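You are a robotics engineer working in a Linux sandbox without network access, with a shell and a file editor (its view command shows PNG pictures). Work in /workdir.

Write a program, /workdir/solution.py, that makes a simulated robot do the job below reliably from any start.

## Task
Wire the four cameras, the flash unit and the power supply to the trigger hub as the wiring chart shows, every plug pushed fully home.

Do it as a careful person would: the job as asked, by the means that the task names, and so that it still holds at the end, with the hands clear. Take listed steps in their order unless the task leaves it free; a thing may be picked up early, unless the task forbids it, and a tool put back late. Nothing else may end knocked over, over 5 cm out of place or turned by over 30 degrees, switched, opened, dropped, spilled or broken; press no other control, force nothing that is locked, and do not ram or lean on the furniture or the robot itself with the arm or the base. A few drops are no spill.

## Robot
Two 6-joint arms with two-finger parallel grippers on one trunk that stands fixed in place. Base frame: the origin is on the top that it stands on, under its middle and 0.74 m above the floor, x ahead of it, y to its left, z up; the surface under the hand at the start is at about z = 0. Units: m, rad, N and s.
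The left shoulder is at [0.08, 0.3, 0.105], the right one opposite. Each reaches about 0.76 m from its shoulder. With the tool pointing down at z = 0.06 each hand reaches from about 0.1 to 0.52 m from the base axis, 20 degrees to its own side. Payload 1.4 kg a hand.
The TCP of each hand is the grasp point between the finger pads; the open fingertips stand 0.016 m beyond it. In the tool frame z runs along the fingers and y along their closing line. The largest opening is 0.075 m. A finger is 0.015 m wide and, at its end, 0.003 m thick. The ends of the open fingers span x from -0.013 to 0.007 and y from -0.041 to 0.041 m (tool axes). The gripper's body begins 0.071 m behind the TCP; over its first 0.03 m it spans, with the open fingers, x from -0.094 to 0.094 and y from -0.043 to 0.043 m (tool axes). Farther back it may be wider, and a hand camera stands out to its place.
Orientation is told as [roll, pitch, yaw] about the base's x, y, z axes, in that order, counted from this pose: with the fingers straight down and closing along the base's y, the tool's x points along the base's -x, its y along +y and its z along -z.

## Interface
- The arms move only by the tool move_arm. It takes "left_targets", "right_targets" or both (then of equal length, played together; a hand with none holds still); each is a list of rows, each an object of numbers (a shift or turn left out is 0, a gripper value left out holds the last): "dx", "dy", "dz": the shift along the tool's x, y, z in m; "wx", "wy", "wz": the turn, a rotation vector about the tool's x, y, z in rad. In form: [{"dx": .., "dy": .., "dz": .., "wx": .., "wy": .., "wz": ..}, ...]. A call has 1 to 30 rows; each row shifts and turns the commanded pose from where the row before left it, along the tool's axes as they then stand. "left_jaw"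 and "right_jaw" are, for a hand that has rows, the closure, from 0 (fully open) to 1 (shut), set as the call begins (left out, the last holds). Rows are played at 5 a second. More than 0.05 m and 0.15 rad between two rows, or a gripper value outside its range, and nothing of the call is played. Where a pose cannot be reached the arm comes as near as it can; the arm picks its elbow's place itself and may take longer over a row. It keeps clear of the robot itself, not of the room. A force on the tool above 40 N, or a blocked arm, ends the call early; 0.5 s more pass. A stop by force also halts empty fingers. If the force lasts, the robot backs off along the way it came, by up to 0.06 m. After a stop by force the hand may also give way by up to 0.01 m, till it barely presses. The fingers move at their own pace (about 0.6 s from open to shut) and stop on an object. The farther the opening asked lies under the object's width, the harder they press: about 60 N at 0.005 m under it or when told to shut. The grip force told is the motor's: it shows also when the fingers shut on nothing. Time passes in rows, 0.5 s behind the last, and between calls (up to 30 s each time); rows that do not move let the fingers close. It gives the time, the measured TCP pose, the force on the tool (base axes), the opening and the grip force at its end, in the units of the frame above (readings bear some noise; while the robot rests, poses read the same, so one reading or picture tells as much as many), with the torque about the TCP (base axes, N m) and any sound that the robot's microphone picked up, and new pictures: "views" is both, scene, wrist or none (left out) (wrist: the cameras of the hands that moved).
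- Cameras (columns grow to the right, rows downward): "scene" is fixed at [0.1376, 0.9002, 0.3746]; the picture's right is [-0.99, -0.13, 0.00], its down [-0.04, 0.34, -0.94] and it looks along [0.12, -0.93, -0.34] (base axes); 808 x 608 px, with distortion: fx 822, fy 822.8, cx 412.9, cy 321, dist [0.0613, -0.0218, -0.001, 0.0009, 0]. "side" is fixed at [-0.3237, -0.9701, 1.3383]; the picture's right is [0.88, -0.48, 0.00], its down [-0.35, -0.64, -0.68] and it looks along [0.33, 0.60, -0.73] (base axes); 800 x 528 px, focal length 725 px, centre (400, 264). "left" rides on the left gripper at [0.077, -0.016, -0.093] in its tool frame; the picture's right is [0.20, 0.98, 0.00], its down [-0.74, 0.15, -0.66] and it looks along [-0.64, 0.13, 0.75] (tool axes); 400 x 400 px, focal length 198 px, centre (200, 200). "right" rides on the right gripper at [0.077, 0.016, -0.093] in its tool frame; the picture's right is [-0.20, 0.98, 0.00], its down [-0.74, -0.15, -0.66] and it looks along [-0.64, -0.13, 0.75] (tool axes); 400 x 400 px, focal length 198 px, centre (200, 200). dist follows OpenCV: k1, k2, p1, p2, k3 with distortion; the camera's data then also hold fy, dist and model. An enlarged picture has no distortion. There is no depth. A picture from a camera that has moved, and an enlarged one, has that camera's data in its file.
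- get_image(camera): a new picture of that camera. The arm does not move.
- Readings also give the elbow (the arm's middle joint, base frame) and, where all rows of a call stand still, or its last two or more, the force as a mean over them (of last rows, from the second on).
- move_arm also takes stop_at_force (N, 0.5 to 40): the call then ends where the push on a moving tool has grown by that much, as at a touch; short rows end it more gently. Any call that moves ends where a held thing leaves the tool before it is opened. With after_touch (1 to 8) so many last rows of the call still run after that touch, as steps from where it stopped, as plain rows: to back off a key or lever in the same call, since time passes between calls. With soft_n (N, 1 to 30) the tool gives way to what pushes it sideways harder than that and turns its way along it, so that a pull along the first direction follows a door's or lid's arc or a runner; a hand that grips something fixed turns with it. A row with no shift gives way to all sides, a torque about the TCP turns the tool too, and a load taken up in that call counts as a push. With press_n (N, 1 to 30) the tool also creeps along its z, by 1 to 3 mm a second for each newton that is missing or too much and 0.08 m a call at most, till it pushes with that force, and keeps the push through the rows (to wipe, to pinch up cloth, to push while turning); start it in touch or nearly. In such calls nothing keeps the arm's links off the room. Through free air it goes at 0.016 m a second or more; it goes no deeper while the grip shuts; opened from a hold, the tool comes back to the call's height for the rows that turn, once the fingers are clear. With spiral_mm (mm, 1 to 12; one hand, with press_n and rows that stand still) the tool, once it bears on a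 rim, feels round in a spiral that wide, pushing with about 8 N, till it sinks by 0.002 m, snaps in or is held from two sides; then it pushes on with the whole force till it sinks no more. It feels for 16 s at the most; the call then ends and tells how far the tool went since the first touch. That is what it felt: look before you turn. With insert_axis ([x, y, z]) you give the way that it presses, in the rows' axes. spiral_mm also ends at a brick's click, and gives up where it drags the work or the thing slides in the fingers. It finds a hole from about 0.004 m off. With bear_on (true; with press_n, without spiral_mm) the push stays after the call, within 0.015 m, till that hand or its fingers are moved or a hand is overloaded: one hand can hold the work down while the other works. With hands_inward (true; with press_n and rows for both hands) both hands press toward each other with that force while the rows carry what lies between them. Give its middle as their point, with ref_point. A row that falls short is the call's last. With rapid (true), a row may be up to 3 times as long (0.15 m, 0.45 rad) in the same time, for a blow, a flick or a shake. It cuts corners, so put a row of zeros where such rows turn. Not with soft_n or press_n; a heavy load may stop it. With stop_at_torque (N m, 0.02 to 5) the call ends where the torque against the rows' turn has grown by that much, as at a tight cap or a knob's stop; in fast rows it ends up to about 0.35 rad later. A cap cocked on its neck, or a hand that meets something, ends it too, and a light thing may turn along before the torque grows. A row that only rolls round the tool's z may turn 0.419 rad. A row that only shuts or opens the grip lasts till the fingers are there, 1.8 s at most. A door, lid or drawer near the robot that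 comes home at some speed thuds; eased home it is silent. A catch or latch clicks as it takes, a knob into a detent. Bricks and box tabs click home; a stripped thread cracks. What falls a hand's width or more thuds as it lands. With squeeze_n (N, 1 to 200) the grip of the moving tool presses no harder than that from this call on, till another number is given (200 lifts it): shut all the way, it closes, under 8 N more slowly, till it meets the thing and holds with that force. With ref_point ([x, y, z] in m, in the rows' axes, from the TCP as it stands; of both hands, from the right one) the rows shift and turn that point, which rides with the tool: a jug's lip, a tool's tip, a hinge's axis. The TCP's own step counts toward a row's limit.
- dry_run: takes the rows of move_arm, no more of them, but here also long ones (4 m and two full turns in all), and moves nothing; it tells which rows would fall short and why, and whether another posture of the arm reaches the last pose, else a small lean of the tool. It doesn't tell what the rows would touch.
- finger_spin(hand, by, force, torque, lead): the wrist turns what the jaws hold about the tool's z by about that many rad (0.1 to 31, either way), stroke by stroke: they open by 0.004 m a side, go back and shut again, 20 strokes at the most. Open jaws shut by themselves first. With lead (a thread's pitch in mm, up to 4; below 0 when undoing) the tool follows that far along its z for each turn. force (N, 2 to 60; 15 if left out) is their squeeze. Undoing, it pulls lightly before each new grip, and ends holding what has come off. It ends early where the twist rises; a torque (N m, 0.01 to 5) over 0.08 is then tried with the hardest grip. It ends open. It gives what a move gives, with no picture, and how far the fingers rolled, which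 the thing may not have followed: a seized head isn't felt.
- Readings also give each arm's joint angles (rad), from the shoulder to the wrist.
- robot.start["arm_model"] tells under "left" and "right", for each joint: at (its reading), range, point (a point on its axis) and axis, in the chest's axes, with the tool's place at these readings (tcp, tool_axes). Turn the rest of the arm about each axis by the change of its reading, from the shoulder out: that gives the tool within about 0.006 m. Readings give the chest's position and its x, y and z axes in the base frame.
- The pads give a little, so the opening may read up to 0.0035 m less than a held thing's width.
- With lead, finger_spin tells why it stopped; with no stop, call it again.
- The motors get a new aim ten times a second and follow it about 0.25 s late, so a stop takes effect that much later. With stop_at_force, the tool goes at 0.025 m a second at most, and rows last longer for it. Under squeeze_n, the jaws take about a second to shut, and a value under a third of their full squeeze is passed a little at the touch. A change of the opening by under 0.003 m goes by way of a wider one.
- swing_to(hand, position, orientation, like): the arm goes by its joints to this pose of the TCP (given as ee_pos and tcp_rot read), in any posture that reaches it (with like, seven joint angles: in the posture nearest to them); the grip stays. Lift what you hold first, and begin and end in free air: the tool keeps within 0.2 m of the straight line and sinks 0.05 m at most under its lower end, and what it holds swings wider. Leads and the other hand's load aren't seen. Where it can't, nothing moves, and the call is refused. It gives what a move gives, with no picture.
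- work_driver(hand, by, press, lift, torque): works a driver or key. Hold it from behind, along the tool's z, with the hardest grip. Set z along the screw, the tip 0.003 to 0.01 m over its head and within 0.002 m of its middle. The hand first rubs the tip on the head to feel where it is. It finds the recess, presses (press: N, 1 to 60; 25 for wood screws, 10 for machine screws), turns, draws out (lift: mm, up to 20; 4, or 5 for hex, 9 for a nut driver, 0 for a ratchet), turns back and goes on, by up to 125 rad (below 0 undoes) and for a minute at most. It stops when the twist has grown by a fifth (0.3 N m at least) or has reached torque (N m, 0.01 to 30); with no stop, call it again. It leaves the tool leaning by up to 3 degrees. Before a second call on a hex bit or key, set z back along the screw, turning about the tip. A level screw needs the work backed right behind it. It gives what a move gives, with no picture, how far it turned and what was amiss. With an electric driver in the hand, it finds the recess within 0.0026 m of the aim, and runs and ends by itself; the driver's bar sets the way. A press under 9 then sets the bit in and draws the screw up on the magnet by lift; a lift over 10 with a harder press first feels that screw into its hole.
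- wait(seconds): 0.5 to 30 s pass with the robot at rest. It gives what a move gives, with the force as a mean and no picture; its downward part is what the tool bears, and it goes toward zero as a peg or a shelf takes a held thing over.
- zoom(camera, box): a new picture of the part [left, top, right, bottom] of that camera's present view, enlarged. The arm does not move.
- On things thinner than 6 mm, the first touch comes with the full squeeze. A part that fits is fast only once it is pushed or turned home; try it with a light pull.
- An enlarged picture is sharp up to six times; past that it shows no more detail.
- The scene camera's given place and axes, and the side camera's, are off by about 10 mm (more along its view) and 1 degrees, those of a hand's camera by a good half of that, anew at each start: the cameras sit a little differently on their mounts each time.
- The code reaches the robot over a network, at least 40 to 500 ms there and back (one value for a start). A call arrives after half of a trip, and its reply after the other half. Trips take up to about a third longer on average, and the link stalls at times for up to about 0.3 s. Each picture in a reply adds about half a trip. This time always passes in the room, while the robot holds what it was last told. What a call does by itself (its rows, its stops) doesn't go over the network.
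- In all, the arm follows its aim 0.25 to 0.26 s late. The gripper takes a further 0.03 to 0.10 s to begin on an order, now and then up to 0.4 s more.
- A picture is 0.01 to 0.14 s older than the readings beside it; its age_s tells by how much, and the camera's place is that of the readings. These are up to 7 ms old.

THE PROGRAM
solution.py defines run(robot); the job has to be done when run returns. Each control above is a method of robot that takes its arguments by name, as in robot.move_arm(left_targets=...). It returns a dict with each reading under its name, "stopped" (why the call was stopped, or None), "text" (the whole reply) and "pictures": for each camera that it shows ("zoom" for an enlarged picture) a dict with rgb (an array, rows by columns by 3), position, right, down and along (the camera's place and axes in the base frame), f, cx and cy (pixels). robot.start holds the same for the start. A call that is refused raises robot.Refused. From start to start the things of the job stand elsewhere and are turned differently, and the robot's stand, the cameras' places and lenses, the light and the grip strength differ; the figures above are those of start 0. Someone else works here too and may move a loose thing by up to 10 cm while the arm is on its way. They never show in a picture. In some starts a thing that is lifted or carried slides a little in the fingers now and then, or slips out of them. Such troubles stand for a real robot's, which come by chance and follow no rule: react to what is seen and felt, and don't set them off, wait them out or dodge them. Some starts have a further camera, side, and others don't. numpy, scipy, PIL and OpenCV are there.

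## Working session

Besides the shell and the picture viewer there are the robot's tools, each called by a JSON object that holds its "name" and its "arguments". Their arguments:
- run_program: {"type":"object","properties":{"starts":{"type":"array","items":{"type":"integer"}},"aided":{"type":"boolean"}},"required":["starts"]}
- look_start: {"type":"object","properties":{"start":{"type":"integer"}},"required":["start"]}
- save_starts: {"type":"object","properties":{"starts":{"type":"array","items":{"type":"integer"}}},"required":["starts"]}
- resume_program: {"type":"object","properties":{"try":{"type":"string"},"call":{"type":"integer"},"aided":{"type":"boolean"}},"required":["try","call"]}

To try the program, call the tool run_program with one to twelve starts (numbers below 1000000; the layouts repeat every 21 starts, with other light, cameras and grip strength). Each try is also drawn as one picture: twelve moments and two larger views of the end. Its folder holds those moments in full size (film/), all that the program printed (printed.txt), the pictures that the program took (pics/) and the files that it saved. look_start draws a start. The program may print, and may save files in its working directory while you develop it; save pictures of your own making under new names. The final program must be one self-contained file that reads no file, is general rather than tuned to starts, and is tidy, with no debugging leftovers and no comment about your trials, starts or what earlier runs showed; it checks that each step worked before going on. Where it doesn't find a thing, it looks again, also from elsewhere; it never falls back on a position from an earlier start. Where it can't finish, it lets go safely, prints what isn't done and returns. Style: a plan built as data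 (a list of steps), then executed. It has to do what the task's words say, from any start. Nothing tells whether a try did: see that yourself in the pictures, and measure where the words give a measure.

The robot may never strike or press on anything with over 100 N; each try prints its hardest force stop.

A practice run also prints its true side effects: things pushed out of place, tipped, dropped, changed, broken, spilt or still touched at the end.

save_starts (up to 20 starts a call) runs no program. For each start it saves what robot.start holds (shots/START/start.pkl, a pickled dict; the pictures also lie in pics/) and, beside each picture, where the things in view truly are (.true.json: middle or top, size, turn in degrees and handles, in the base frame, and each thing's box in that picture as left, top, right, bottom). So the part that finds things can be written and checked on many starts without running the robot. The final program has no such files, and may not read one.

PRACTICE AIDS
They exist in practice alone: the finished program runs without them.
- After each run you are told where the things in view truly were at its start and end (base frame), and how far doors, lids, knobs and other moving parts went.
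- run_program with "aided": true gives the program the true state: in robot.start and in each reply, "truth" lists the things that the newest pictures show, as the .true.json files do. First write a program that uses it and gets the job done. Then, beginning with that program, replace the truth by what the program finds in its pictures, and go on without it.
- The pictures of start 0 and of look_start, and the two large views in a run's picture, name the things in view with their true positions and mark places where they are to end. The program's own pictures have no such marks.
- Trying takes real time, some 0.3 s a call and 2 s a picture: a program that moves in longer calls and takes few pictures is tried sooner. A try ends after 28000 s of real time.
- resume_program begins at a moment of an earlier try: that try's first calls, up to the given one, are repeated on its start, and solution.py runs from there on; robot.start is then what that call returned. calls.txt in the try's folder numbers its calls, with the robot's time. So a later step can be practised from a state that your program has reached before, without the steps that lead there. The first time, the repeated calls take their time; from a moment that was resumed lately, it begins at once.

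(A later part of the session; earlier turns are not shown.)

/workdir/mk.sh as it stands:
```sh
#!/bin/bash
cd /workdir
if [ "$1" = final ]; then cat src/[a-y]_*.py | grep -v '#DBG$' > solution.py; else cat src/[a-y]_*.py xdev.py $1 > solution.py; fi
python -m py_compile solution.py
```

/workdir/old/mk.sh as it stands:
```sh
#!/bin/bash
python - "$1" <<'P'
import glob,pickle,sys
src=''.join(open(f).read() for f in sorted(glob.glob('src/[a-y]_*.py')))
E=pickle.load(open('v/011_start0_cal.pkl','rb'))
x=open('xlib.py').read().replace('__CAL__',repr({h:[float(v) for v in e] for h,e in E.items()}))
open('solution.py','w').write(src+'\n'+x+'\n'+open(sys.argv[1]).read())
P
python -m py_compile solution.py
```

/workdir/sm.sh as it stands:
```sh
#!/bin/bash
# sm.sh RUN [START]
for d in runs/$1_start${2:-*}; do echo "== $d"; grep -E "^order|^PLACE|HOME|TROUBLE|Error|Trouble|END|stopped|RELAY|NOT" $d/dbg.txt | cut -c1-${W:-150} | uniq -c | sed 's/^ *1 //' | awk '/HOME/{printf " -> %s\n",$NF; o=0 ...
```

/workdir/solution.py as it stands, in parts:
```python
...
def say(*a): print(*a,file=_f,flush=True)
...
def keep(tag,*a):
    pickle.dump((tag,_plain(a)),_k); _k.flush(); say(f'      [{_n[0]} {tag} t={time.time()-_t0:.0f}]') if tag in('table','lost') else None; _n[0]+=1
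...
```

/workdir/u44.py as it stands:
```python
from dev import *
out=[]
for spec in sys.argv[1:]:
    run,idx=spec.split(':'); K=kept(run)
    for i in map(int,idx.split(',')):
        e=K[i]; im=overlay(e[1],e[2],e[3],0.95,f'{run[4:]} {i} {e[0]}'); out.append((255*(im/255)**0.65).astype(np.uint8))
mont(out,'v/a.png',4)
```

{"name": "run_program", "arguments": {"starts": [1000,1012,1013,1014,1015,1016,1017,1018,1019,1020,1021,1029], "aided": false}}

```text
start 1000: the program ran to its end; ended at 1701 s after 971 calls; force stops 0; side effects: none; picture: runs/041_start1000/film.png
truly, at the start (base frame, m): power lead middle [0.293, 0.271, 0.003]; power plug middle [0.373, 0.297, 0.006], turned -62.0 degrees; power plug middle [0.405, 0.237, 0.006], turned -62.0 degrees; sync lead middle [0.278, -0.282, 0.004]; sync plug middle [0.39, -0.272, 0.006], turned -102.0 degrees; sync plug middle [0.374, -0.338, 0.006], turned -104.0 degrees; data lead middle [0.177, 0.244, 0.003]; data plug middle [0.286, 0.237, 0.006], turned -111.0 degrees; data plug middle [0.262, 0.174, 0.006], turned -111.0 degrees; data lead middle [0.27, 0.143, 0.003]; data plug middle [0.383, 0.172, 0.006], turned -125.0 degrees; data plug middle [0.344, 0.116, 0.006], turned -125.0 degrees; data lead middle [0.271, 0.027, 0.003]; data plug middle [0.38, 0.018, 0.006], turned -113.0 degrees; data plug middle [0.354, -0.045, 0.006], turned -113.0 degrees; data lead middle [0.236, -0.208, 0.003]
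truly, at the end (base frame, m): power lead middle [0.346, 0.261, 0.048]; power plug middle [0.421, 0.34, 0.05], turned -90.0 degrees; power plug middle [0.421, 0.14, 0.05], turned -90.0 degrees; sync lead middle [0.327, -0.159, 0.03]; sync plug middle [0.422, -0.06, 0.05], turned -90.0 degrees; sync plug middle [0.423, -0.26, 0.049], turned -91.0 degrees; data lead middle [0.325, 0.184, 0.026]; data plug middle [0.421, 0.268, 0.05], turned -90.0 degrees; data plug middle [0.421, 0.1, 0.05], turned -90.0 degrees; data lead middle [0.335, 0.103, 0.027]; data plug middle [0.421, 0.205, 0.05], turned -90.0 degrees; data plug middle [0.421, 0.06, 0.05], turned -90.0 degrees; data lead middle [0.321, -0.073, 0.025]; data plug middle [0.421, -0.02, 0.05], turned -90.0 degrees; data plug middle [0.421, -0.125, 0.05], turned -90.0 degrees; data lead middle [0.33, -0.083, 0.029]
make room for the lead of the green camera: the plug lies otherwise than it seemed
All six leads are plugged in.

start 1012: the program ran to its end; ended at 1689 s after 896 calls; force stops 0; side effects: none; picture: runs/041_start1012/film.png
truly, at the start (base frame, m): power lead middle [0.228, 0.423, 0.003]; power plug middle [0.334, 0.394, 0.006], turned -124.0 degrees; power plug middle [0.296, 0.337, 0.006], turned -122.0 degrees; sync lead middle [0.261, -0.239, 0.003]; sync plug middle [0.36, -0.187, 0.006], turned -80.0 degrees; sync plug middle [0.371, -0.254, 0.006], turned -80.0 degrees; data lead middle [0.287, 0.327, 0.003]; data plug middle [0.395, 0.342, 0.006], turned -101.0 degrees; data plug middle [0.383, 0.275, 0.006], turned -100.0 degrees; data lead middle [0.23, 0.153, 0.004]; data plug middle [0.31, 0.23, 0.006], turned -64.0 degrees; data plug middle [0.338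, 0.167, 0.006], turned -63.0 degrees; data lead middle [0.266, 0.09, 0.004]; data plug middle [0.373, 0.118, 0.006], turned -94.0 degrees; data plug middle [0.368, 0.051, 0.006], turned -94.0 degrees; data lead middle [0.207, -0.057, 0.003]
truly, at the end (base frame, m): power lead middle [0.328, 0.34, 0.028]; power plug middle [0.42, 0.44, 0.049], turned -90.0 degrees; power plug middle [0.421, 0.24, 0.049], turned -90.0 degrees; sync lead middle [0.328, -0.059, 0.03]; sync plug middle [0.422, 0.04, 0.05], turned -90.0 degrees; sync plug middle [0.423, -0.16, 0.049], turned -91.0 degrees; data lead middle [0.326, 0.285, 0.024]; data plug middle [0.421, 0.368, 0.049], turned -90.0 degrees; data plug middle [0.421, 0.2, 0.05], turned -90.0 degrees; data lead middle [0.336, 0.199, 0.029]; data plug middle [0.421, 0.305, 0.05], turned -90.0 degrees; data plug middle [0.421, 0.159, 0.05], turned -89.0 degrees; data lead middle [0.329, 0.057, 0.029]; data plug middle [0.421, 0.08, 0.05], turned -91.0 degrees; data plug middle [0.421, -0.025, 0.05], turned -91.0 degrees; data lead middle [0.33, 0.016, 0.03]
All six leads are plugged in.

start 1013: the program ran to its end; ended at 1230 s after 713 calls; force stops 0; side effects: none; picture: runs/041_start1013/film.png
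truly, at the start (base frame, m): power lead middle [0.205, 0.285, 0.004]; power plug middle [0.309, 0.32, 0.006], turned -91.0 degrees; power plug middle [0.31, 0.251, 0.006], turned -90.0 degrees; sync lead middle [0.249, -0.243, 0.003]; sync plug middle [0.361, -0.246, 0.006], turned -109.0 degrees; sync plug middle [0.338, -0.31, 0.006], turned -109.0 degrees; data lead middle [0.294, 0.229, 0.003]; data plug middle [0.403, 0.24, 0.006], turned -102.0 degrees; data plug middle [0.389, 0.174, 0.006], turned -102.0 degrees; data lead middle [0.238, 0.144, 0.03]; data plug middle [0.352, 0.147, 0.009], turned -20.0 degrees; data plug middle [0.291, 0.058, 0.012], turned -52.0 degrees; data lead middle [0.248, 0.029, 0.003]; data plug middle [0.353, -0.004, 0.006], turned -124.0 degrees; data plug middle [0.313, -0.058, 0.006], turned -126.0 degrees; data lead middle [0.303, -0.155, 0.003]
truly, at the end (base frame, m): power lead middle [0.329, 0.24, 0.029]; power plug middle [0.421, 0.34, 0.049], turned -90.0 degrees; power plug middle [0.421, 0.14, 0.05], turned -90.0 degrees; sync lead middle [0.328, -0.159, 0.031]; sync plug middle [0.423, -0.06, 0.05], turned -90.0 degrees; sync plug middle [0.423, -0.26, 0.049], turned -91.0 degrees; data lead middle [0.325, 0.186, 0.026]; data plug middle [0.421, 0.268, 0.05], turned -90.0 degrees; data plug middle [0.421, 0.101, 0.049], turned -92.0 degrees; data lead middle [0.324, 0.134, 0.024]; data plug middle [0.421, 0.205, 0.05], turned -90.0 degrees; data plug middle [0.421, 0.06, 0.05], turned -90.0 degrees; data lead middle [0.33, -0.083, 0.029]; data plug middle [0.421, 0.02, 0.05], turned -90.0 degrees; data plug middle [0.421, -0.188, 0.05], turned -90.0 degrees; data lead middle [0.321, -0.073, 0.026]
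All six leads are plugged in.

start 1014: the program ran to its end; ended at 1485 s after 827 calls; force stops 1, the hardest at 40 N; side effects: none; picture: runs/041_start1014/film.png
truly, at the start (base frame, m): power lead middle [0.234, 0.338, 0.003]; power plug middle [0.328, 0.394, 0.006], turned -76.0 degrees; power plug middle [0.344, 0.33, 0.006], turned -82.0 degrees; sync lead middle [0.273, -0.335, 0.003]; sync plug middle [0.364, -0.27, 0.006], turned -73.0 degrees; sync plug middle [0.385, -0.335, 0.006], turned -73.0 degrees; data lead middle [0.225, 0.239, 0.003]; data plug middle [0.321, 0.28, 0.006], turned -86.0 degrees; data plug middle [0.336, 0.219, 0.006], turned -89.0 degrees; data lead middle [0.24, 0.067, 0.004]; data plug middle [0.328, 0.133, 0.006], turned -71.0 degrees; data plug middle [0.349, 0.069, 0.006], turned -72.0 degrees; data lead middle [0.216, 0.002, 0.004]; data plug middle [0.326, 0.001, 0.006], turned -107.0 degrees; data plug middle [0.303, -0.063, 0.006], turned -109.0 degrees; data lead middle [0.327, -0.089, 0.003]
truly, at the end (base frame, m): power lead middle [0.328, 0.24, 0.03]; power plug middle [0.421, 0.34, 0.049], turned -90.0 degrees; power plug middle [0.421, 0.14, 0.05], turned -90.0 degrees; sync lead middle [0.329, -0.159, 0.028]; sync plug middle [0.423, -0.06, 0.05], turned -90.0 degrees; sync plug middle [0.423, -0.26, 0.049], turned -90.0 degrees; data lead middle [0.325, 0.184, 0.028]; data plug middle [0.421, 0.268, 0.05], turned -90.0 degrees; data plug middle [0.421, 0.1, 0.05], turned -90.0 degrees; data lead middle [0.327, 0.114, 0.027]; data plug middle [0.421, 0.205, 0.05], turned -90.0 degrees; data plug middle [0.421, 0.06, 0.05], turned -90.0 degrees; data lead middle [0.341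, -0.028, 0.028]; data plug middle [0.421, -0.02, 0.05], turned -90.0 degrees; data plug middle [0.421, -0.125, 0.05], turned -92.0 degrees; data lead middle [0.34, -0.1, 0.028]
plug in one end of the lead of the yellow camera: something is in the fingers' way
plug in one end of the lead of the yellow camera: the right arm stopped: stopped in row 1 (right hand): the force on the tool passed its limit at 40 N (the readings are from after the stop); the commanded pose is now the measured one
All six leads are plugged in.

start 1015: the program ran to its end; ended at 1393 s after 683 calls; force stops 0; side effects: none; picture: runs/041_start1015/film.png
truly, at the start (base frame, m): power lead middle [0.278, 0.301, 0.003]; power plug middle [0.387, 0.316, 0.006], turned -100.0 degrees; power plug middle [0.375, 0.249, 0.006], turned -100.0 degrees; sync lead middle [0.288, -0.321, 0.003]; sync plug middle [0.392, -0.267, 0.006], turned -90.0 degrees; sync plug middle [0.392, -0.335, 0.006], turned -90.0 degrees; data lead middle [0.272, 0.077, 0.003]; data plug middle [0.348, 0.156, 0.006], turned -62.0 degrees; data plug middle [0.38, 0.097, 0.006], turned -61.0 degrees; data lead middle [0.215, -0.025, 0.003]; data plug middle [0.312, 0.026, 0.006], turned -76.0 degrees; data plug middle [0.323, -0.039, 0.006], turned -80.0 degrees; data lead middle [0.326, -0.065, 0.003]; data plug middle [0.41, 0.011, 0.006], turned -107.0 degrees; data plug middle [0.39, -0.055, 0.006], turned -107.0 degrees; data lead middle [0.207, -0.262, 0.003]
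truly, at the end (base frame, m): power lead middle [0.329, 0.14, 0.029]; power plug middle [0.421, 0.24, 0.049], turned -90.0 degrees; power plug middle [0.421, 0.04, 0.049], turned -90.0 degrees; sync lead middle [0.33, -0.267, 0.027]; sync plug middle [0.423, -0.16, 0.05], turned -89.0 degrees; sync plug middle [0.423, -0.36, 0.05], turned -90.0 degrees; data lead middle [0.325, 0.084, 0.027]; data plug middle [0.421, 0.0, 0.05], turned -90.0 degrees; data lead middle [0.324, 0.033, 0.025]; data plug middle [0.421, 0.105, 0.05], turned -90.0 degrees; data plug middle [0.421, -0.04, 0.05], turned -90.0 degrees; data lead middle [0.34, -0.203, 0.032]; data plug middle [0.421, -0.08, 0.05], turned -90.0 degrees; data plug middle [0.421, -0.288, 0.05], turned -91.0 degrees; data lead middle [0.321, -0.168, 0.024]; data plug middle [0.421, -0.12, 0.05], turned -90.0 degrees
All six leads are plugged in.

start 1016: the program ran to its end; ended at 1573 s after 710 calls; force stops 0; side effects: none; picture: runs/041_start1016/film.png
truly, at the start (base frame, m): power lead middle [0.229, 0.37, 0.003]; power plug middle [0.334, 0.4, 0.006], turned -93.0 degrees; power plug middle [0.331, 0.332, 0.006], turned -93.0 degrees; sync lead middle [0.285, -0.254, 0.003]; sync plug middle [0.395, -0.233, 0.006], turned -98.0 degrees; sync plug middle [0.387, -0.301, 0.006], turned -97.0 degrees; data lead middle [0.274, 0.206, 0.003]; data plug middle [0.375, 0.248, 0.006], turned -85.0 degrees; data plug middle [0.381, 0.18, 0.006], turned -85.0 degrees; data lead middle [0.289, 0.096, 0.003]; data plug middle [0.393, 0.133, 0.006], turned -89.0 degrees; data plug middle [0.394, 0.065, 0.006], turned -89.0 degrees; data lead middle [0.232, -0.021, 0.003]; data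 plug middle [0.339, -0.001, 0.006], turned -98.0 degrees; data plug middle [0.33, -0.069, 0.006], turned -98.0 degrees; data lead middle [0.206, -0.213, 0.004]
truly, at the end (base frame, m): power lead middle [0.329, 0.239, 0.029]; power plug middle [0.421, 0.34, 0.049], turned -90.0 degrees; power plug middle [0.421, 0.14, 0.05], turned -90.0 degrees; sync lead middle [0.328, -0.159, 0.031]; sync plug middle [0.423, -0.06, 0.05], turned -90.0 degrees; sync plug middle [0.423, -0.26, 0.049], turned -91.0 degrees; data lead middle [0.326, 0.183, 0.025]; data plug middle [0.421, 0.268, 0.049], turned -90.0 degrees; data plug middle [0.421, 0.1, 0.05], turned -90.0 degrees; data lead middle [0.323, 0.133, 0.026]; data plug middle [0.421, 0.205, 0.05], turned -90.0 degrees; data plug middle [0.421, 0.06, 0.05], turned -90.0 degrees; data lead middle [0.33, -0.084, 0.029]; data plug middle [0.421, 0.02, 0.05], turned -89.0 degrees; data plug middle [0.421, -0.188, 0.049], turned -90.0 degrees; data lead middle [0.321, -0.073, 0.026]
All six leads are plugged in.

start 1017: the program ran to its end; ended at 1525 s after 850 calls; force stops 0; side effects: none; picture: runs/041_start1017/film.png
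truly, at the start (base frame, m): power lead middle [0.312, 0.191, 0.003]; power plug middle [0.418, 0.198, 0.006], turned -98.0 degrees; power plug middle [0.408, 0.131, 0.006], turned -98.0 degrees; sync lead middle [0.325, -0.47, 0.003]; sync plug middle [0.418, -0.406, 0.006], turned -73.0 degrees; sync plug middle [0.437, -0.471, 0.006], turned -73.0 degrees; data lead middle [0.194, 0.128, 0.004]; data plug middle [0.304, 0.141, 0.006], turned -101.0 degrees; data plug middle [0.289, 0.074, 0.006], turned -100.0 degrees; data lead middle [0.267, 0.068, 0.003]; data plug middle [0.37, 0.031, 0.006], turned -128.0 degrees; data plug middle [0.328, -0.022, 0.006], turned -128.0 degrees; data lead middle [0.285, -0.075, 0.003]; data plug middle [0.394, -0.035, 0.006], turned -103.0 degrees; data plug middle [0.378, -0.102, 0.006], turned -103.0 degrees; data lead middle [0.28, -0.276, 0.003]
truly, at the end (base frame, m): power lead middle [0.329, 0.145, 0.027]; power plug middle [0.421, 0.24, 0.049], turned -90.0 degrees; power plug middle [0.421, 0.04, 0.049], turned -91.0 degrees; sync lead middle [0.328, -0.259, 0.029]; sync plug middle [0.423, -0.16, 0.05], turned -90.0 degrees; sync plug middle [0.423, -0.36, 0.049], turned -90.0 degrees; data lead middle [0.324, 0.084, 0.031]; data plug middle [0.421, 0.168, 0.05], turned -90.0 degrees; data plug middle [0.421, 0.0, 0.05], turned -90.0 degrees; data lead middle [0.324, 0.034, 0.025]; data plug middle [0.421, 0.105, 0.05], turned -90.0 degrees; data plug middle [0.421, -0.04, 0.05], turned -90.0 degrees; data lead middle [0.333, -0.196, 0.029]; data plug middle [0.421, -0.08, 0.05], turned -90.0 degrees; data plug middle [0.421, -0.288, 0.05], turned -90.0 degrees; data lead middle [0.322, -0.173, 0.024]
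All six leads are plugged in.

start 1018: the program ran to its end; ended at 1291 s after 675 calls; force stops 0; side effects: none; picture: runs/041_start1018/film.png
truly, at the start (base frame, m): power lead middle [0.24, 0.261, 0.003]; power plug middle [0.33, 0.324, 0.006], turned -73.0 degrees; power plug middle [0.349, 0.259, 0.006], turned -73.0 degrees; sync lead middle [0.174, -0.379, 0.003]; sync plug middle [0.274, -0.328, 0.006], turned -81.0 degrees; sync plug middle [0.285, -0.395, 0.006], turned -81.0 degrees; data lead middle [0.226, 0.09, 0.003]; data plug middle [0.298, 0.173, 0.006], turned -59.0 degrees; data plug middle [0.333, 0.114, 0.006], turned -59.0 degrees; data lead middle [0.283, -0.017, 0.003]; data plug middle [0.387, 0.019, 0.006], turned -89.0 degrees; data plug middle [0.388, -0.049, 0.006], turned -89.0 degrees; data lead middle [0.208, -0.142, 0.004]; data plug middle [0.311, -0.102, 0.006], turned -88.0 degrees; data plug middle [0.314, -0.17, 0.006], turned -87.0 degrees; data lead middle [0.298, -0.19, 0.003]
truly, at the end (base frame, m): power lead middle [0.328, 0.14, 0.028]; power plug middle [0.421, 0.24, 0.049], turned -90.0 degrees; power plug middle [0.421, 0.04, 0.049], turned -90.0 degrees; sync lead middle [0.327, -0.259, 0.031]; sync plug middle [0.422, -0.16, 0.05], turned -90.0 degrees; sync plug middle [0.422, -0.36, 0.049], turned -90.0 degrees; data lead middle [0.325, 0.084, 0.027]; data plug middle [0.421, 0.168, 0.05], turned -90.0 degrees; data plug middle [0.421, 0.0, 0.05], turned -90.0 degrees; data lead middle [0.324, 0.032, 0.025]; data plug middle [0.421, 0.105, 0.05], turned -90.0 degrees; data plug middle [0.421, -0.04, 0.05], turned -90.0 degrees; data lead middle [0.33, -0.184, 0.031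]; data plug middle [0.421, -0.08, 0.05], turned -90.0 degrees; data plug middle [0.421, -0.288, 0.05], turned -90.0 degrees; data lead middle [0.321, -0.174, 0.025]
All six leads are plugged in.

start 1019: the program ran to its end; ended at 1554 s after 756 calls; force stops 0; side effects: none; picture: runs/041_start1019/film.png
truly, at the start (base frame, m): power lead middle [0.206, 0.323, 0.029]; power plug middle [0.296, 0.383, 0.006], turned 17.0 degrees; power plug middle [0.305, 0.302, 0.01], turned -13.0 degrees; sync lead middle [0.257, -0.306, 0.003]; sync plug middle [0.357, -0.256, 0.006], turned -82.0 degrees; sync plug middle [0.367, -0.324, 0.006], turned -82.0 degrees; data lead middle [0.247, 0.249, 0.003]; data plug middle [0.355, 0.27, 0.006], turned -97.0 degrees; data plug middle [0.346, 0.203, 0.006], turned -96.0 degrees; data lead middle [0.221, 0.089, 0.004]; data plug middle [0.321, 0.133, 0.006], turned -84.0 degrees; data plug middle [0.328, 0.067, 0.006], turned -84.0 degrees; data lead middle [0.279, 0.025, 0.003]; data plug middle [0.388, 0.023, 0.006], turned -107.0 degrees; data plug middle [0.367, -0.041, 0.006], turned -109.0 degrees; data lead middle [0.288, -0.152, 0.003]
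truly, at the end (base frame, m): power lead middle [0.328, 0.241, 0.035]; power plug middle [0.421, 0.34, 0.049], turned -90.0 degrees; power plug middle [0.421, 0.14, 0.05], turned -155.0 degrees; sync lead middle [0.329, -0.159, 0.029]; sync plug middle [0.423, -0.06, 0.05], turned -90.0 degrees; sync plug middle [0.423, -0.26, 0.05], turned -91.0 degrees; data lead middle [0.326, 0.184, 0.025]; data plug middle [0.421, 0.268, 0.05], turned -90.0 degrees; data plug middle [0.421, 0.1, 0.05], turned -90.0 degrees; data lead middle [0.324, 0.133, 0.026]; data plug middle [0.421, 0.205, 0.05], turned -90.0 degrees; data plug middle [0.421, 0.06, 0.05], turned -90.0 degrees; data lead middle [0.323, -0.079, 0.023]; data plug middle [0.421, -0.02, 0.049], turned -90.0 degrees; data plug middle [0.421, -0.125, 0.049], turned -91.0 degrees; data lead middle [0.331, -0.084, 0.027]
plug in the other end of the lead of the blue camera: the plug lies otherwise than it seemed
All six leads are plugged in.

start 1020: the program ran to its end; ended at 1274 s after 732 calls; force stops 0; side effects: none; picture: runs/041_start1020/film.png
truly, at the start (base frame, m): power lead middle [0.313, 0.45, 0.003]; power plug middle [0.419, 0.42, 0.006], turned -124.0 degrees; power plug middle [0.381, 0.364, 0.006], turned -124.0 degrees; sync lead middle [0.192, -0.248, 0.004]; sync plug middle [0.303, -0.233, 0.006], turned -98.0 degrees; sync plug middle [0.291, -0.295, 0.006], turned -98.0 degrees; data lead middle [0.201, 0.204, 0.004]; data plug middle [0.288, 0.272, 0.006], turned -69.0 degrees; data plug middle [0.309, 0.212, 0.006], turned -70.0 degrees; data lead middle [0.239, 0.12, 0.004]; data plug middle [0.349, 0.125, 0.006], turned -106.0 degrees; data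 plug middle [0.33, 0.059, 0.006], turned -106.0 degrees; data lead middle [0.263, -0.047, 0.003]; data plug middle [0.359, 0.005, 0.006], turned -80.0 degrees; data plug middle [0.371, -0.062, 0.006], turned -80.0 degrees; data lead middle [0.207, -0.166, 0.003]
truly, at the end (base frame, m): power lead middle [0.329, 0.239, 0.028]; power plug middle [0.421, 0.34, 0.049], turned -89.0 degrees; power plug middle [0.421, 0.14, 0.05], turned -90.0 degrees; sync lead middle [0.328, -0.159, 0.032]; sync plug middle [0.423, -0.06, 0.05], turned -90.0 degrees; sync plug middle [0.423, -0.26, 0.05], turned -90.0 degrees; data lead middle [0.325, 0.184, 0.027]; data plug middle [0.421, 0.268, 0.05], turned -90.0 degrees; data plug middle [0.421, 0.1, 0.05], turned -90.0 degrees; data lead middle [0.324, 0.132, 0.025]; data plug middle [0.421, 0.205, 0.049], turned -90.0 degrees; data plug middle [0.421, 0.06, 0.05], turned -90.0 degrees; data lead middle [0.321, -0.075, 0.024]; data plug middle [0.421, -0.02, 0.049], turned -90.0 degrees; data plug middle [0.421, -0.125, 0.049], turned -90.0 degrees; data lead middle [0.329, -0.083, 0.031]
plug in one end of the lead of the red camera: the fingers did not get hold of the plug alone
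plug in one end of the lead of the red camera: the fingers did not get hold of the plug alone
All six leads are plugged in.

start 1021: the program ran to its end; ended at 1446 s after 924 calls; force stops 0; side effects: none; picture: runs/041_start1021/film.png
truly, at the start (base frame, m): power lead middle [0.293, 0.271, 0.003]; power plug middle [0.373, 0.297, 0.006], turned -62.0 degrees; power plug middle [0.405, 0.237, 0.006], turned -62.0 degrees; sync lead middle [0.278, -0.282, 0.004]; sync plug middle [0.39, -0.272, 0.006], turned -102.0 degrees; sync plug middle [0.374, -0.338, 0.006], turned -104.0 degrees; data lead middle [0.177, 0.244, 0.003]; data plug middle [0.286, 0.237, 0.006], turned -111.0 degrees; data plug middle [0.262, 0.174, 0.006], turned -111.0 degrees; data lead middle [0.27, 0.143, 0.003]; data plug middle [0.383, 0.172, 0.006], turned -125.0 degrees; data plug middle [0.344, 0.116, 0.006], turned -125.0 degrees; data lead middle [0.271, 0.027, 0.003]; data plug middle [0.38, 0.018, 0.006], turned -113.0 degrees; data plug middle [0.354, -0.045, 0.006], turned -113.0 degrees; data lead middle [0.236, -0.208, 0.003]
truly, at the end (base frame, m): power lead middle [0.335, 0.257, 0.026]; power plug middle [0.421, 0.34, 0.049], turned -90.0 degrees; power plug middle [0.421, 0.14, 0.049], turned -90.0 degrees; sync lead middle [0.328, -0.159, 0.03]; sync plug middle [0.423, -0.06, 0.05], turned -90.0 degrees; sync plug middle [0.423, -0.26, 0.049], turned -91.0 degrees; data lead middle [0.326, 0.184, 0.026]; data plug middle [0.421, 0.268, 0.049], turned -90.0 degrees; data plug middle [0.421, 0.1, 0.05], turned -90.0 degrees; data lead middle [0.337, 0.101, 0.026]; data plug middle [0.421, 0.205, 0.049], turned -90.0 degrees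; data plug middle [0.421, 0.06, 0.05], turned -90.0 degrees; data lead middle [0.321, -0.073, 0.025]; data plug middle [0.421, -0.02, 0.05], turned -90.0 degrees; data plug middle [0.421, -0.125, 0.05], turned -90.0 degrees; data lead middle [0.33, -0.083, 0.029]
All six leads are plugged in.

start 1029: the program ran to its end; ended at 1544 s after 804 calls; force stops 0; side effects: none; picture: runs/041_start1029/film.png
truly, at the start (base frame, m): power lead middle [0.245, 0.35, 0.003]; power plug middle [0.329, 0.421, 0.006], turned -68.0 degrees; power plug middle [0.355, 0.358, 0.006], turned -68.0 degrees; sync lead middle [0.253, -0.32, 0.003]; sync plug middle [0.356, -0.275, 0.006], turned -84.0 degrees; sync plug middle [0.362, -0.343, 0.006], turned -84.0 degrees; data lead middle [0.176, 0.259, 0.003]; data plug middle [0.284, 0.237, 0.006], turned -120.0 degrees; data plug middle [0.25, 0.178, 0.006], turned -120.0 degrees; data lead middle [0.216, 0.138, 0.003]; data plug middle [0.327, 0.121, 0.006], turned -122.0 degrees; data plug middle [0.291, 0.063, 0.006], turned -122.0 degrees; data lead middle [0.279, 0.052, 0.003]; data plug middle [0.387, 0.037, 0.006], turned -116.0 degrees; data plug middle [0.358, -0.024, 0.006], turned -116.0 degrees; data lead middle [0.256, -0.184, 0.003]
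truly, at the end (base frame, m): power lead middle [0.328, 0.24, 0.029]; power plug middle [0.421, 0.34, 0.049], turned -90.0 degrees; power plug middle [0.421, 0.14, 0.049], turned -91.0 degrees; sync lead middle [0.328, -0.159, 0.029]; sync plug middle [0.423, -0.06, 0.05], turned -90.0 degrees; sync plug middle [0.423, -0.26, 0.049], turned -91.0 degrees; data lead middle [0.325, 0.184, 0.027]; data plug middle [0.421, 0.268, 0.05], turned -90.0 degrees; data plug middle [0.421, 0.1, 0.05], turned -90.0 degrees; data lead middle [0.324, 0.129, 0.026]; data plug middle [0.421, 0.205, 0.05], turned -90.0 degrees; data plug middle [0.421, 0.06, 0.05], turned -90.0 degrees; data lead middle [0.322, -0.074, 0.024]; data plug middle [0.421, -0.02, 0.05], turned -90.0 degrees; data plug middle [0.421, -0.125, 0.049], turned -90.0 degrees; data lead middle [0.331, -0.084, 0.028]
plug in the other end of the lead of the green camera: something is in the fingers' way
plug in the other end of the lead of the green camera: something is in the fingers' way
plug in the other end of the lead of the green camera: the fingers did not get hold of the plug alone
plug in the other end of the lead of the green camera: the fingers did not get hold of the plug alone
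All six leads are plugged in.
```

```bash
cd /workdir; for s in 1014 1029 1020 1000; do ./sm.sh 041 $s | grep -v "^PLACE.* -> 1$" | cut -c1-170; done; grep -n -B22 -A6 "arm stopped" runs/041_start1014/dbg.txt | cut -c1-200; grep -h OTHERWISE runs/041_start*/dbg.txt
```

```text
== runs/041_start1014
order 10.07 [('green', 92), ('blue', -44), ('yellow', -41), ('flash', -310), ('red', 239), ('power', 352)]
RELAY data [-32.5 -42.5   5.5] 0 -> [-95.   -5.    5.5] 11 left -0.5 0.026 0.0 CAM 3
PLACE data [-127.5  -31.3    5.5] -20 -> CAM 4 right -0.5 56
TROUBLE something is in the fingers' way
PLACE data [-126.3  -30.     5.5] -15 -> CAM 4 right -0.6 54
TROUBLE the right arm stopped: stopped in row 1 (right hand): the force on the tool passed its limit at 40 N (the readings are from after the stop); t
RELAY data [-148.8 -100.     5.5] -15 -> [-107.5 -125.     5.5] -32 right -0.5 0.026 0.0 camera 3 from the left
RELAY data [-58.8 -38.8   5.5] 0 -> [-107.5   -1.3    5.5] 46 left -0.5 0.05 0 CAM 3
END 1403 cpu 118
== runs/041_start1029
order 10.39 [('yellow', -6), ('green', 79), ('red', 195), ('power', 379), ('blue', -164), ('flash', -318)]
PLACE data [-123.8  -81.3    5.5] -45 -> CAM 2 left -0.5 10
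TROUBLE something is in the fingers' way
PLACE data [-140.   -83.8    5.5] -85 -> CAM 2 left -0.6 7
TROUBLE something is in the fingers' way
PLACE data [-150.   -83.8    5.5] -90 -> CAM 2 left -0.5 3
TROUBLE the fingers did not get hold of the plug alone
RELAY data [-165.   -95.     5.5] -90 -> [-207.5  -70.     5.5] -46 left -0.5 0.05 0 CAM 2
TROUBLE the fingers did not get hold of the plug alone
END 1367 cpu 111
== runs/041_start1020
order 6.97 [('green', 82), ('blue', -163), ('yellow', -35), ('flash', -274), ('red', 229), ('power', 379)]
PLACE data [-113.8  152.5    5.5] 30 -> CAM 1 left -0.5 2
TROUBLE the fingers did not get hold of the plug alone
PLACE data [-110.   160.     5.5] 25 -> CAM 1 left -0.6 6
TROUBLE the fingers did not get hold of the plug alone
END 1240 cpu 103
== runs/041_start1000
order 12.94 [('yellow', -25), ('green', 129), ('power', 255), ('red', 195), ('blue', -159), ('flash', -313)]
RELAY data [-131.3 -158.8    5.5] 35 -> [-132.5 -108.8    5.5] 46 right -0.5 0.026 0.0 CAM 3
RELAY power [-31.3 193.7   6. ] 25 -> [-95.  206.2   6. ] 36 left -0.5 0.026 0.0 POWER
RELAY data [-172.5  131.2    5.5] -25 -> [-207.5   81.2    5.5] -42 left -0.5 0.026 0.0 CAM 1
TROUBLE the plug lies otherwise than it seemed
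RELAY data [-170.9  133.7    6.7] -22 -> [-207.5   83.7    5.5] -39 left -0.25 0.022 0.0 CAM 1
RELAY data [-157.5  190.     5.5] -30 -> [-107.5  177.5    5.5] -26 left -0.25 0.022 0.0 camera 1 from the left
PLACE data [-80.  161.2   5.5] -20 -> camera 1 from the left left -0.5 1 -> 5
END 1605 cpu 132
23-  HOME CAM 2 after 1
24-   seat [ 0.3 20.9 50.2] [-0.7  0.2  0.1] [ 0.  -0.2 -1. ] 0.0 0.91
25-      [10 table t=266]
26-leads [(165, -105, 95, 15, 1.06), (-20, -33, -43, 0, 1.03), (-228, -36, -110, 0, 1.08), (-60, -99, -44, -15, 0.88), (-165, -134, -104, -20, 1.12), (-100, -74, -310, 20, 1.09), (-300, -54, -376, 15,
27-RELAY data [-32.5 -42.5   5.5] 0 -> [-95.   -5.    5.5] 11 left -0.5 0.026 0.0 CAM 3
28-   hover [-0.2  0.6  0.8] [ 1.1 -2.4 -3. ] z 6.3 [0.56, 0.35, 0.56, 0.35]
29-   down [ 1.6 -0.4  1.6] z 5.7 0.8 [-0.1  0.7 -1. ] [-1.5  0.3 -1.2]
30-   closed 15.8 [-0.3 -0.2 -0.4]
31-      [13 table t=313]
32-leads [(165, -105, 95, 15, 1.08), (-20, -90, -4, 5, 0.92), (-228, -36, -110, -5, 1.11), (-60, -128, -31, -20, 0.83), (-165, -159, -91, -20, 0.96), (-100, -74, -310, 20, 1.09), (-300, -51, -375, 15,
33-PLACE data [-127.5  -31.3    5.5] -20 -> CAM 4 right -0.5 56
34-   hover [-0.7  1.   0.7] [ 0.3 -0.2 -0.1] z 6.2 [0.49, 0.28, 0.03, 0.07, 0.49, 0.28]
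35-   down [3.3 0.9 6.5] z 6.0 0.71 [-1.9 -4.   1.3] [-2.1 -0.8 -4.7]
36-   down [3.8 0.4 5.5] z 5.7 0.7 [-1.2 -1.8  3.4] [-4.6 -0.6 -5. ]
37-   down [3.7 0.1 5.7] z 5.5 0.71 [ 0.1 -0.3  3.4] [-5.  -0.2 -5. ]
38-TROUBLE something is in the fingers' way
39-      [18 table t=364]
40-leads [(165, -104, 96, 15, 1.08), (-20, -90, -4, 5, 0.91), (-228, -36, -109, -5, 1.1), (-60, -126, -30, -15, 0.95), (-165, -159, -93, -20, 1.1), (-100, -74, -310, 20, 1.09), (-300, -53, -375, 15, 1
41-PLACE data [-126.3  -30.     5.5] -15 -> CAM 4 right -0.6 54
42-   hover [-1.5 -0.6  1. ] [-0.6 -0.2 -4. ] z 6.5 [0.53, 0.3, 0.03, 0.02, 0.52, 0.25]
43-   down [ 3.9 -2.9  2.9] z 8.1 0.66 [0.  0.6 1. ] [-1.8  1.2 -2.3]
44-   down [ 0.3 -1.7  2.2] z 6.8 0.57 [1.7 2.1 0.6] [-2.7  1.4 -2.7]
45:TROUBLE the right arm stopped: stopped in row 1 (right hand): the force on the tool passed its limit at 40 N (the readings are from after the stop); the commanded pose is now the measured one
46-      [22 table t=415]
47-leads [(165, -101, 95, 15, 1.13), (-20, -61, -36, 5, 0.79), (-228, -38, -110, -5, 1.12), (-60, -120, -33, -15, 0.96), (-165, -163, -89, -15, 1.06), (-100, -75, -310, 20, 1.07), (-300, -54, -375, 15
48-PLACE data [-120.   -32.5    5.5] -15 -> CAM 4 right -0.5 55
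49-      lag 4.4 False [1.  3.  1.1]
50-   hover [-0.9  3.3  0.5] [-0.8  0.6  1.5] z 6.0 [0.49, 0.29, 0.08, 0.05, 0.48, 0.29]
51-   down [ 1.3 -2.2 -0.7] z 6.4 0.77 [-0.1 -1.5 -0.8] [-0.2  1.2 -0.1]
   OTHERWISE 4.2 114.5
   OTHERWISE 3.3 0.7
```

```bash
cd /workdir && rm -f v/a.png && python u44.py 041_start1014:14,15,16,17,19,20,21,23; awk '$2>372 && $2<395' runs/041_start1014/calls.txt | cut -c1-200
```

```text
220 373.4 s move_arm
221 373.7 s zoom
222 374.9 s dry_run
223 379.1 s move_arm
224 379.3 s zoom
225 381.7 s move_arm
226 382.7 s move_arm
227 382.9 s zoom
228 386.1 s move_arm
229 386.2 s zoom
230 390.4 s move_arm
231 390.6 s zoom
```

View /workdir/v/a.png

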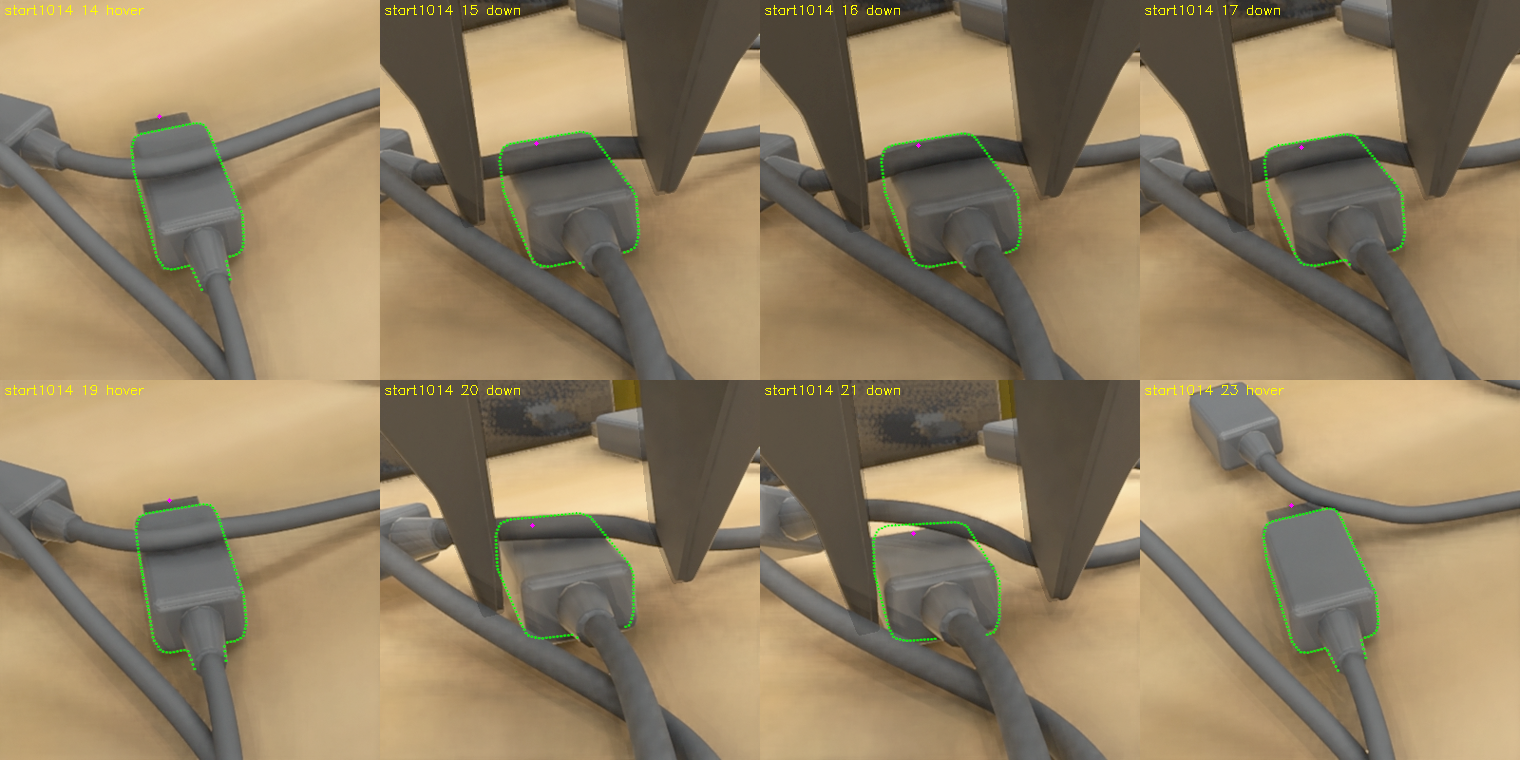

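```bash
cd /workdir && ./mk.sh final && awk 'length>120{print FILENAME": "FNR": "length}' solution.py; grep -c "DBG\|say(\|keep(\|open(" solution.py; cp -r src old/src_042; cp solution.py old/final_042.py; diff old/final_040.py solution.py; md5sum solution.py
```

```text
0
1741c1741,1744
<             raise Trouble("the plug lies otherwise than it seemed")
---
>             if apart(pose, expected) > 0.003:
>                 raise Trouble("the plug lies otherwise than it seemed")
>             plug.failed += (grasp,)
>             raise Trouble("the plug cannot be reached in this way")
1757c1760
<         for goal in itertools.islice(self.better_spots(socket, coming), 0, 24, 4):
---
>         for goal in itertools.islice(self.better_spots(socket, coming), len(plug.failed) % 4, 24, 4):
5c8fdd6423b83163b1a70e235237811f  solution.py
```

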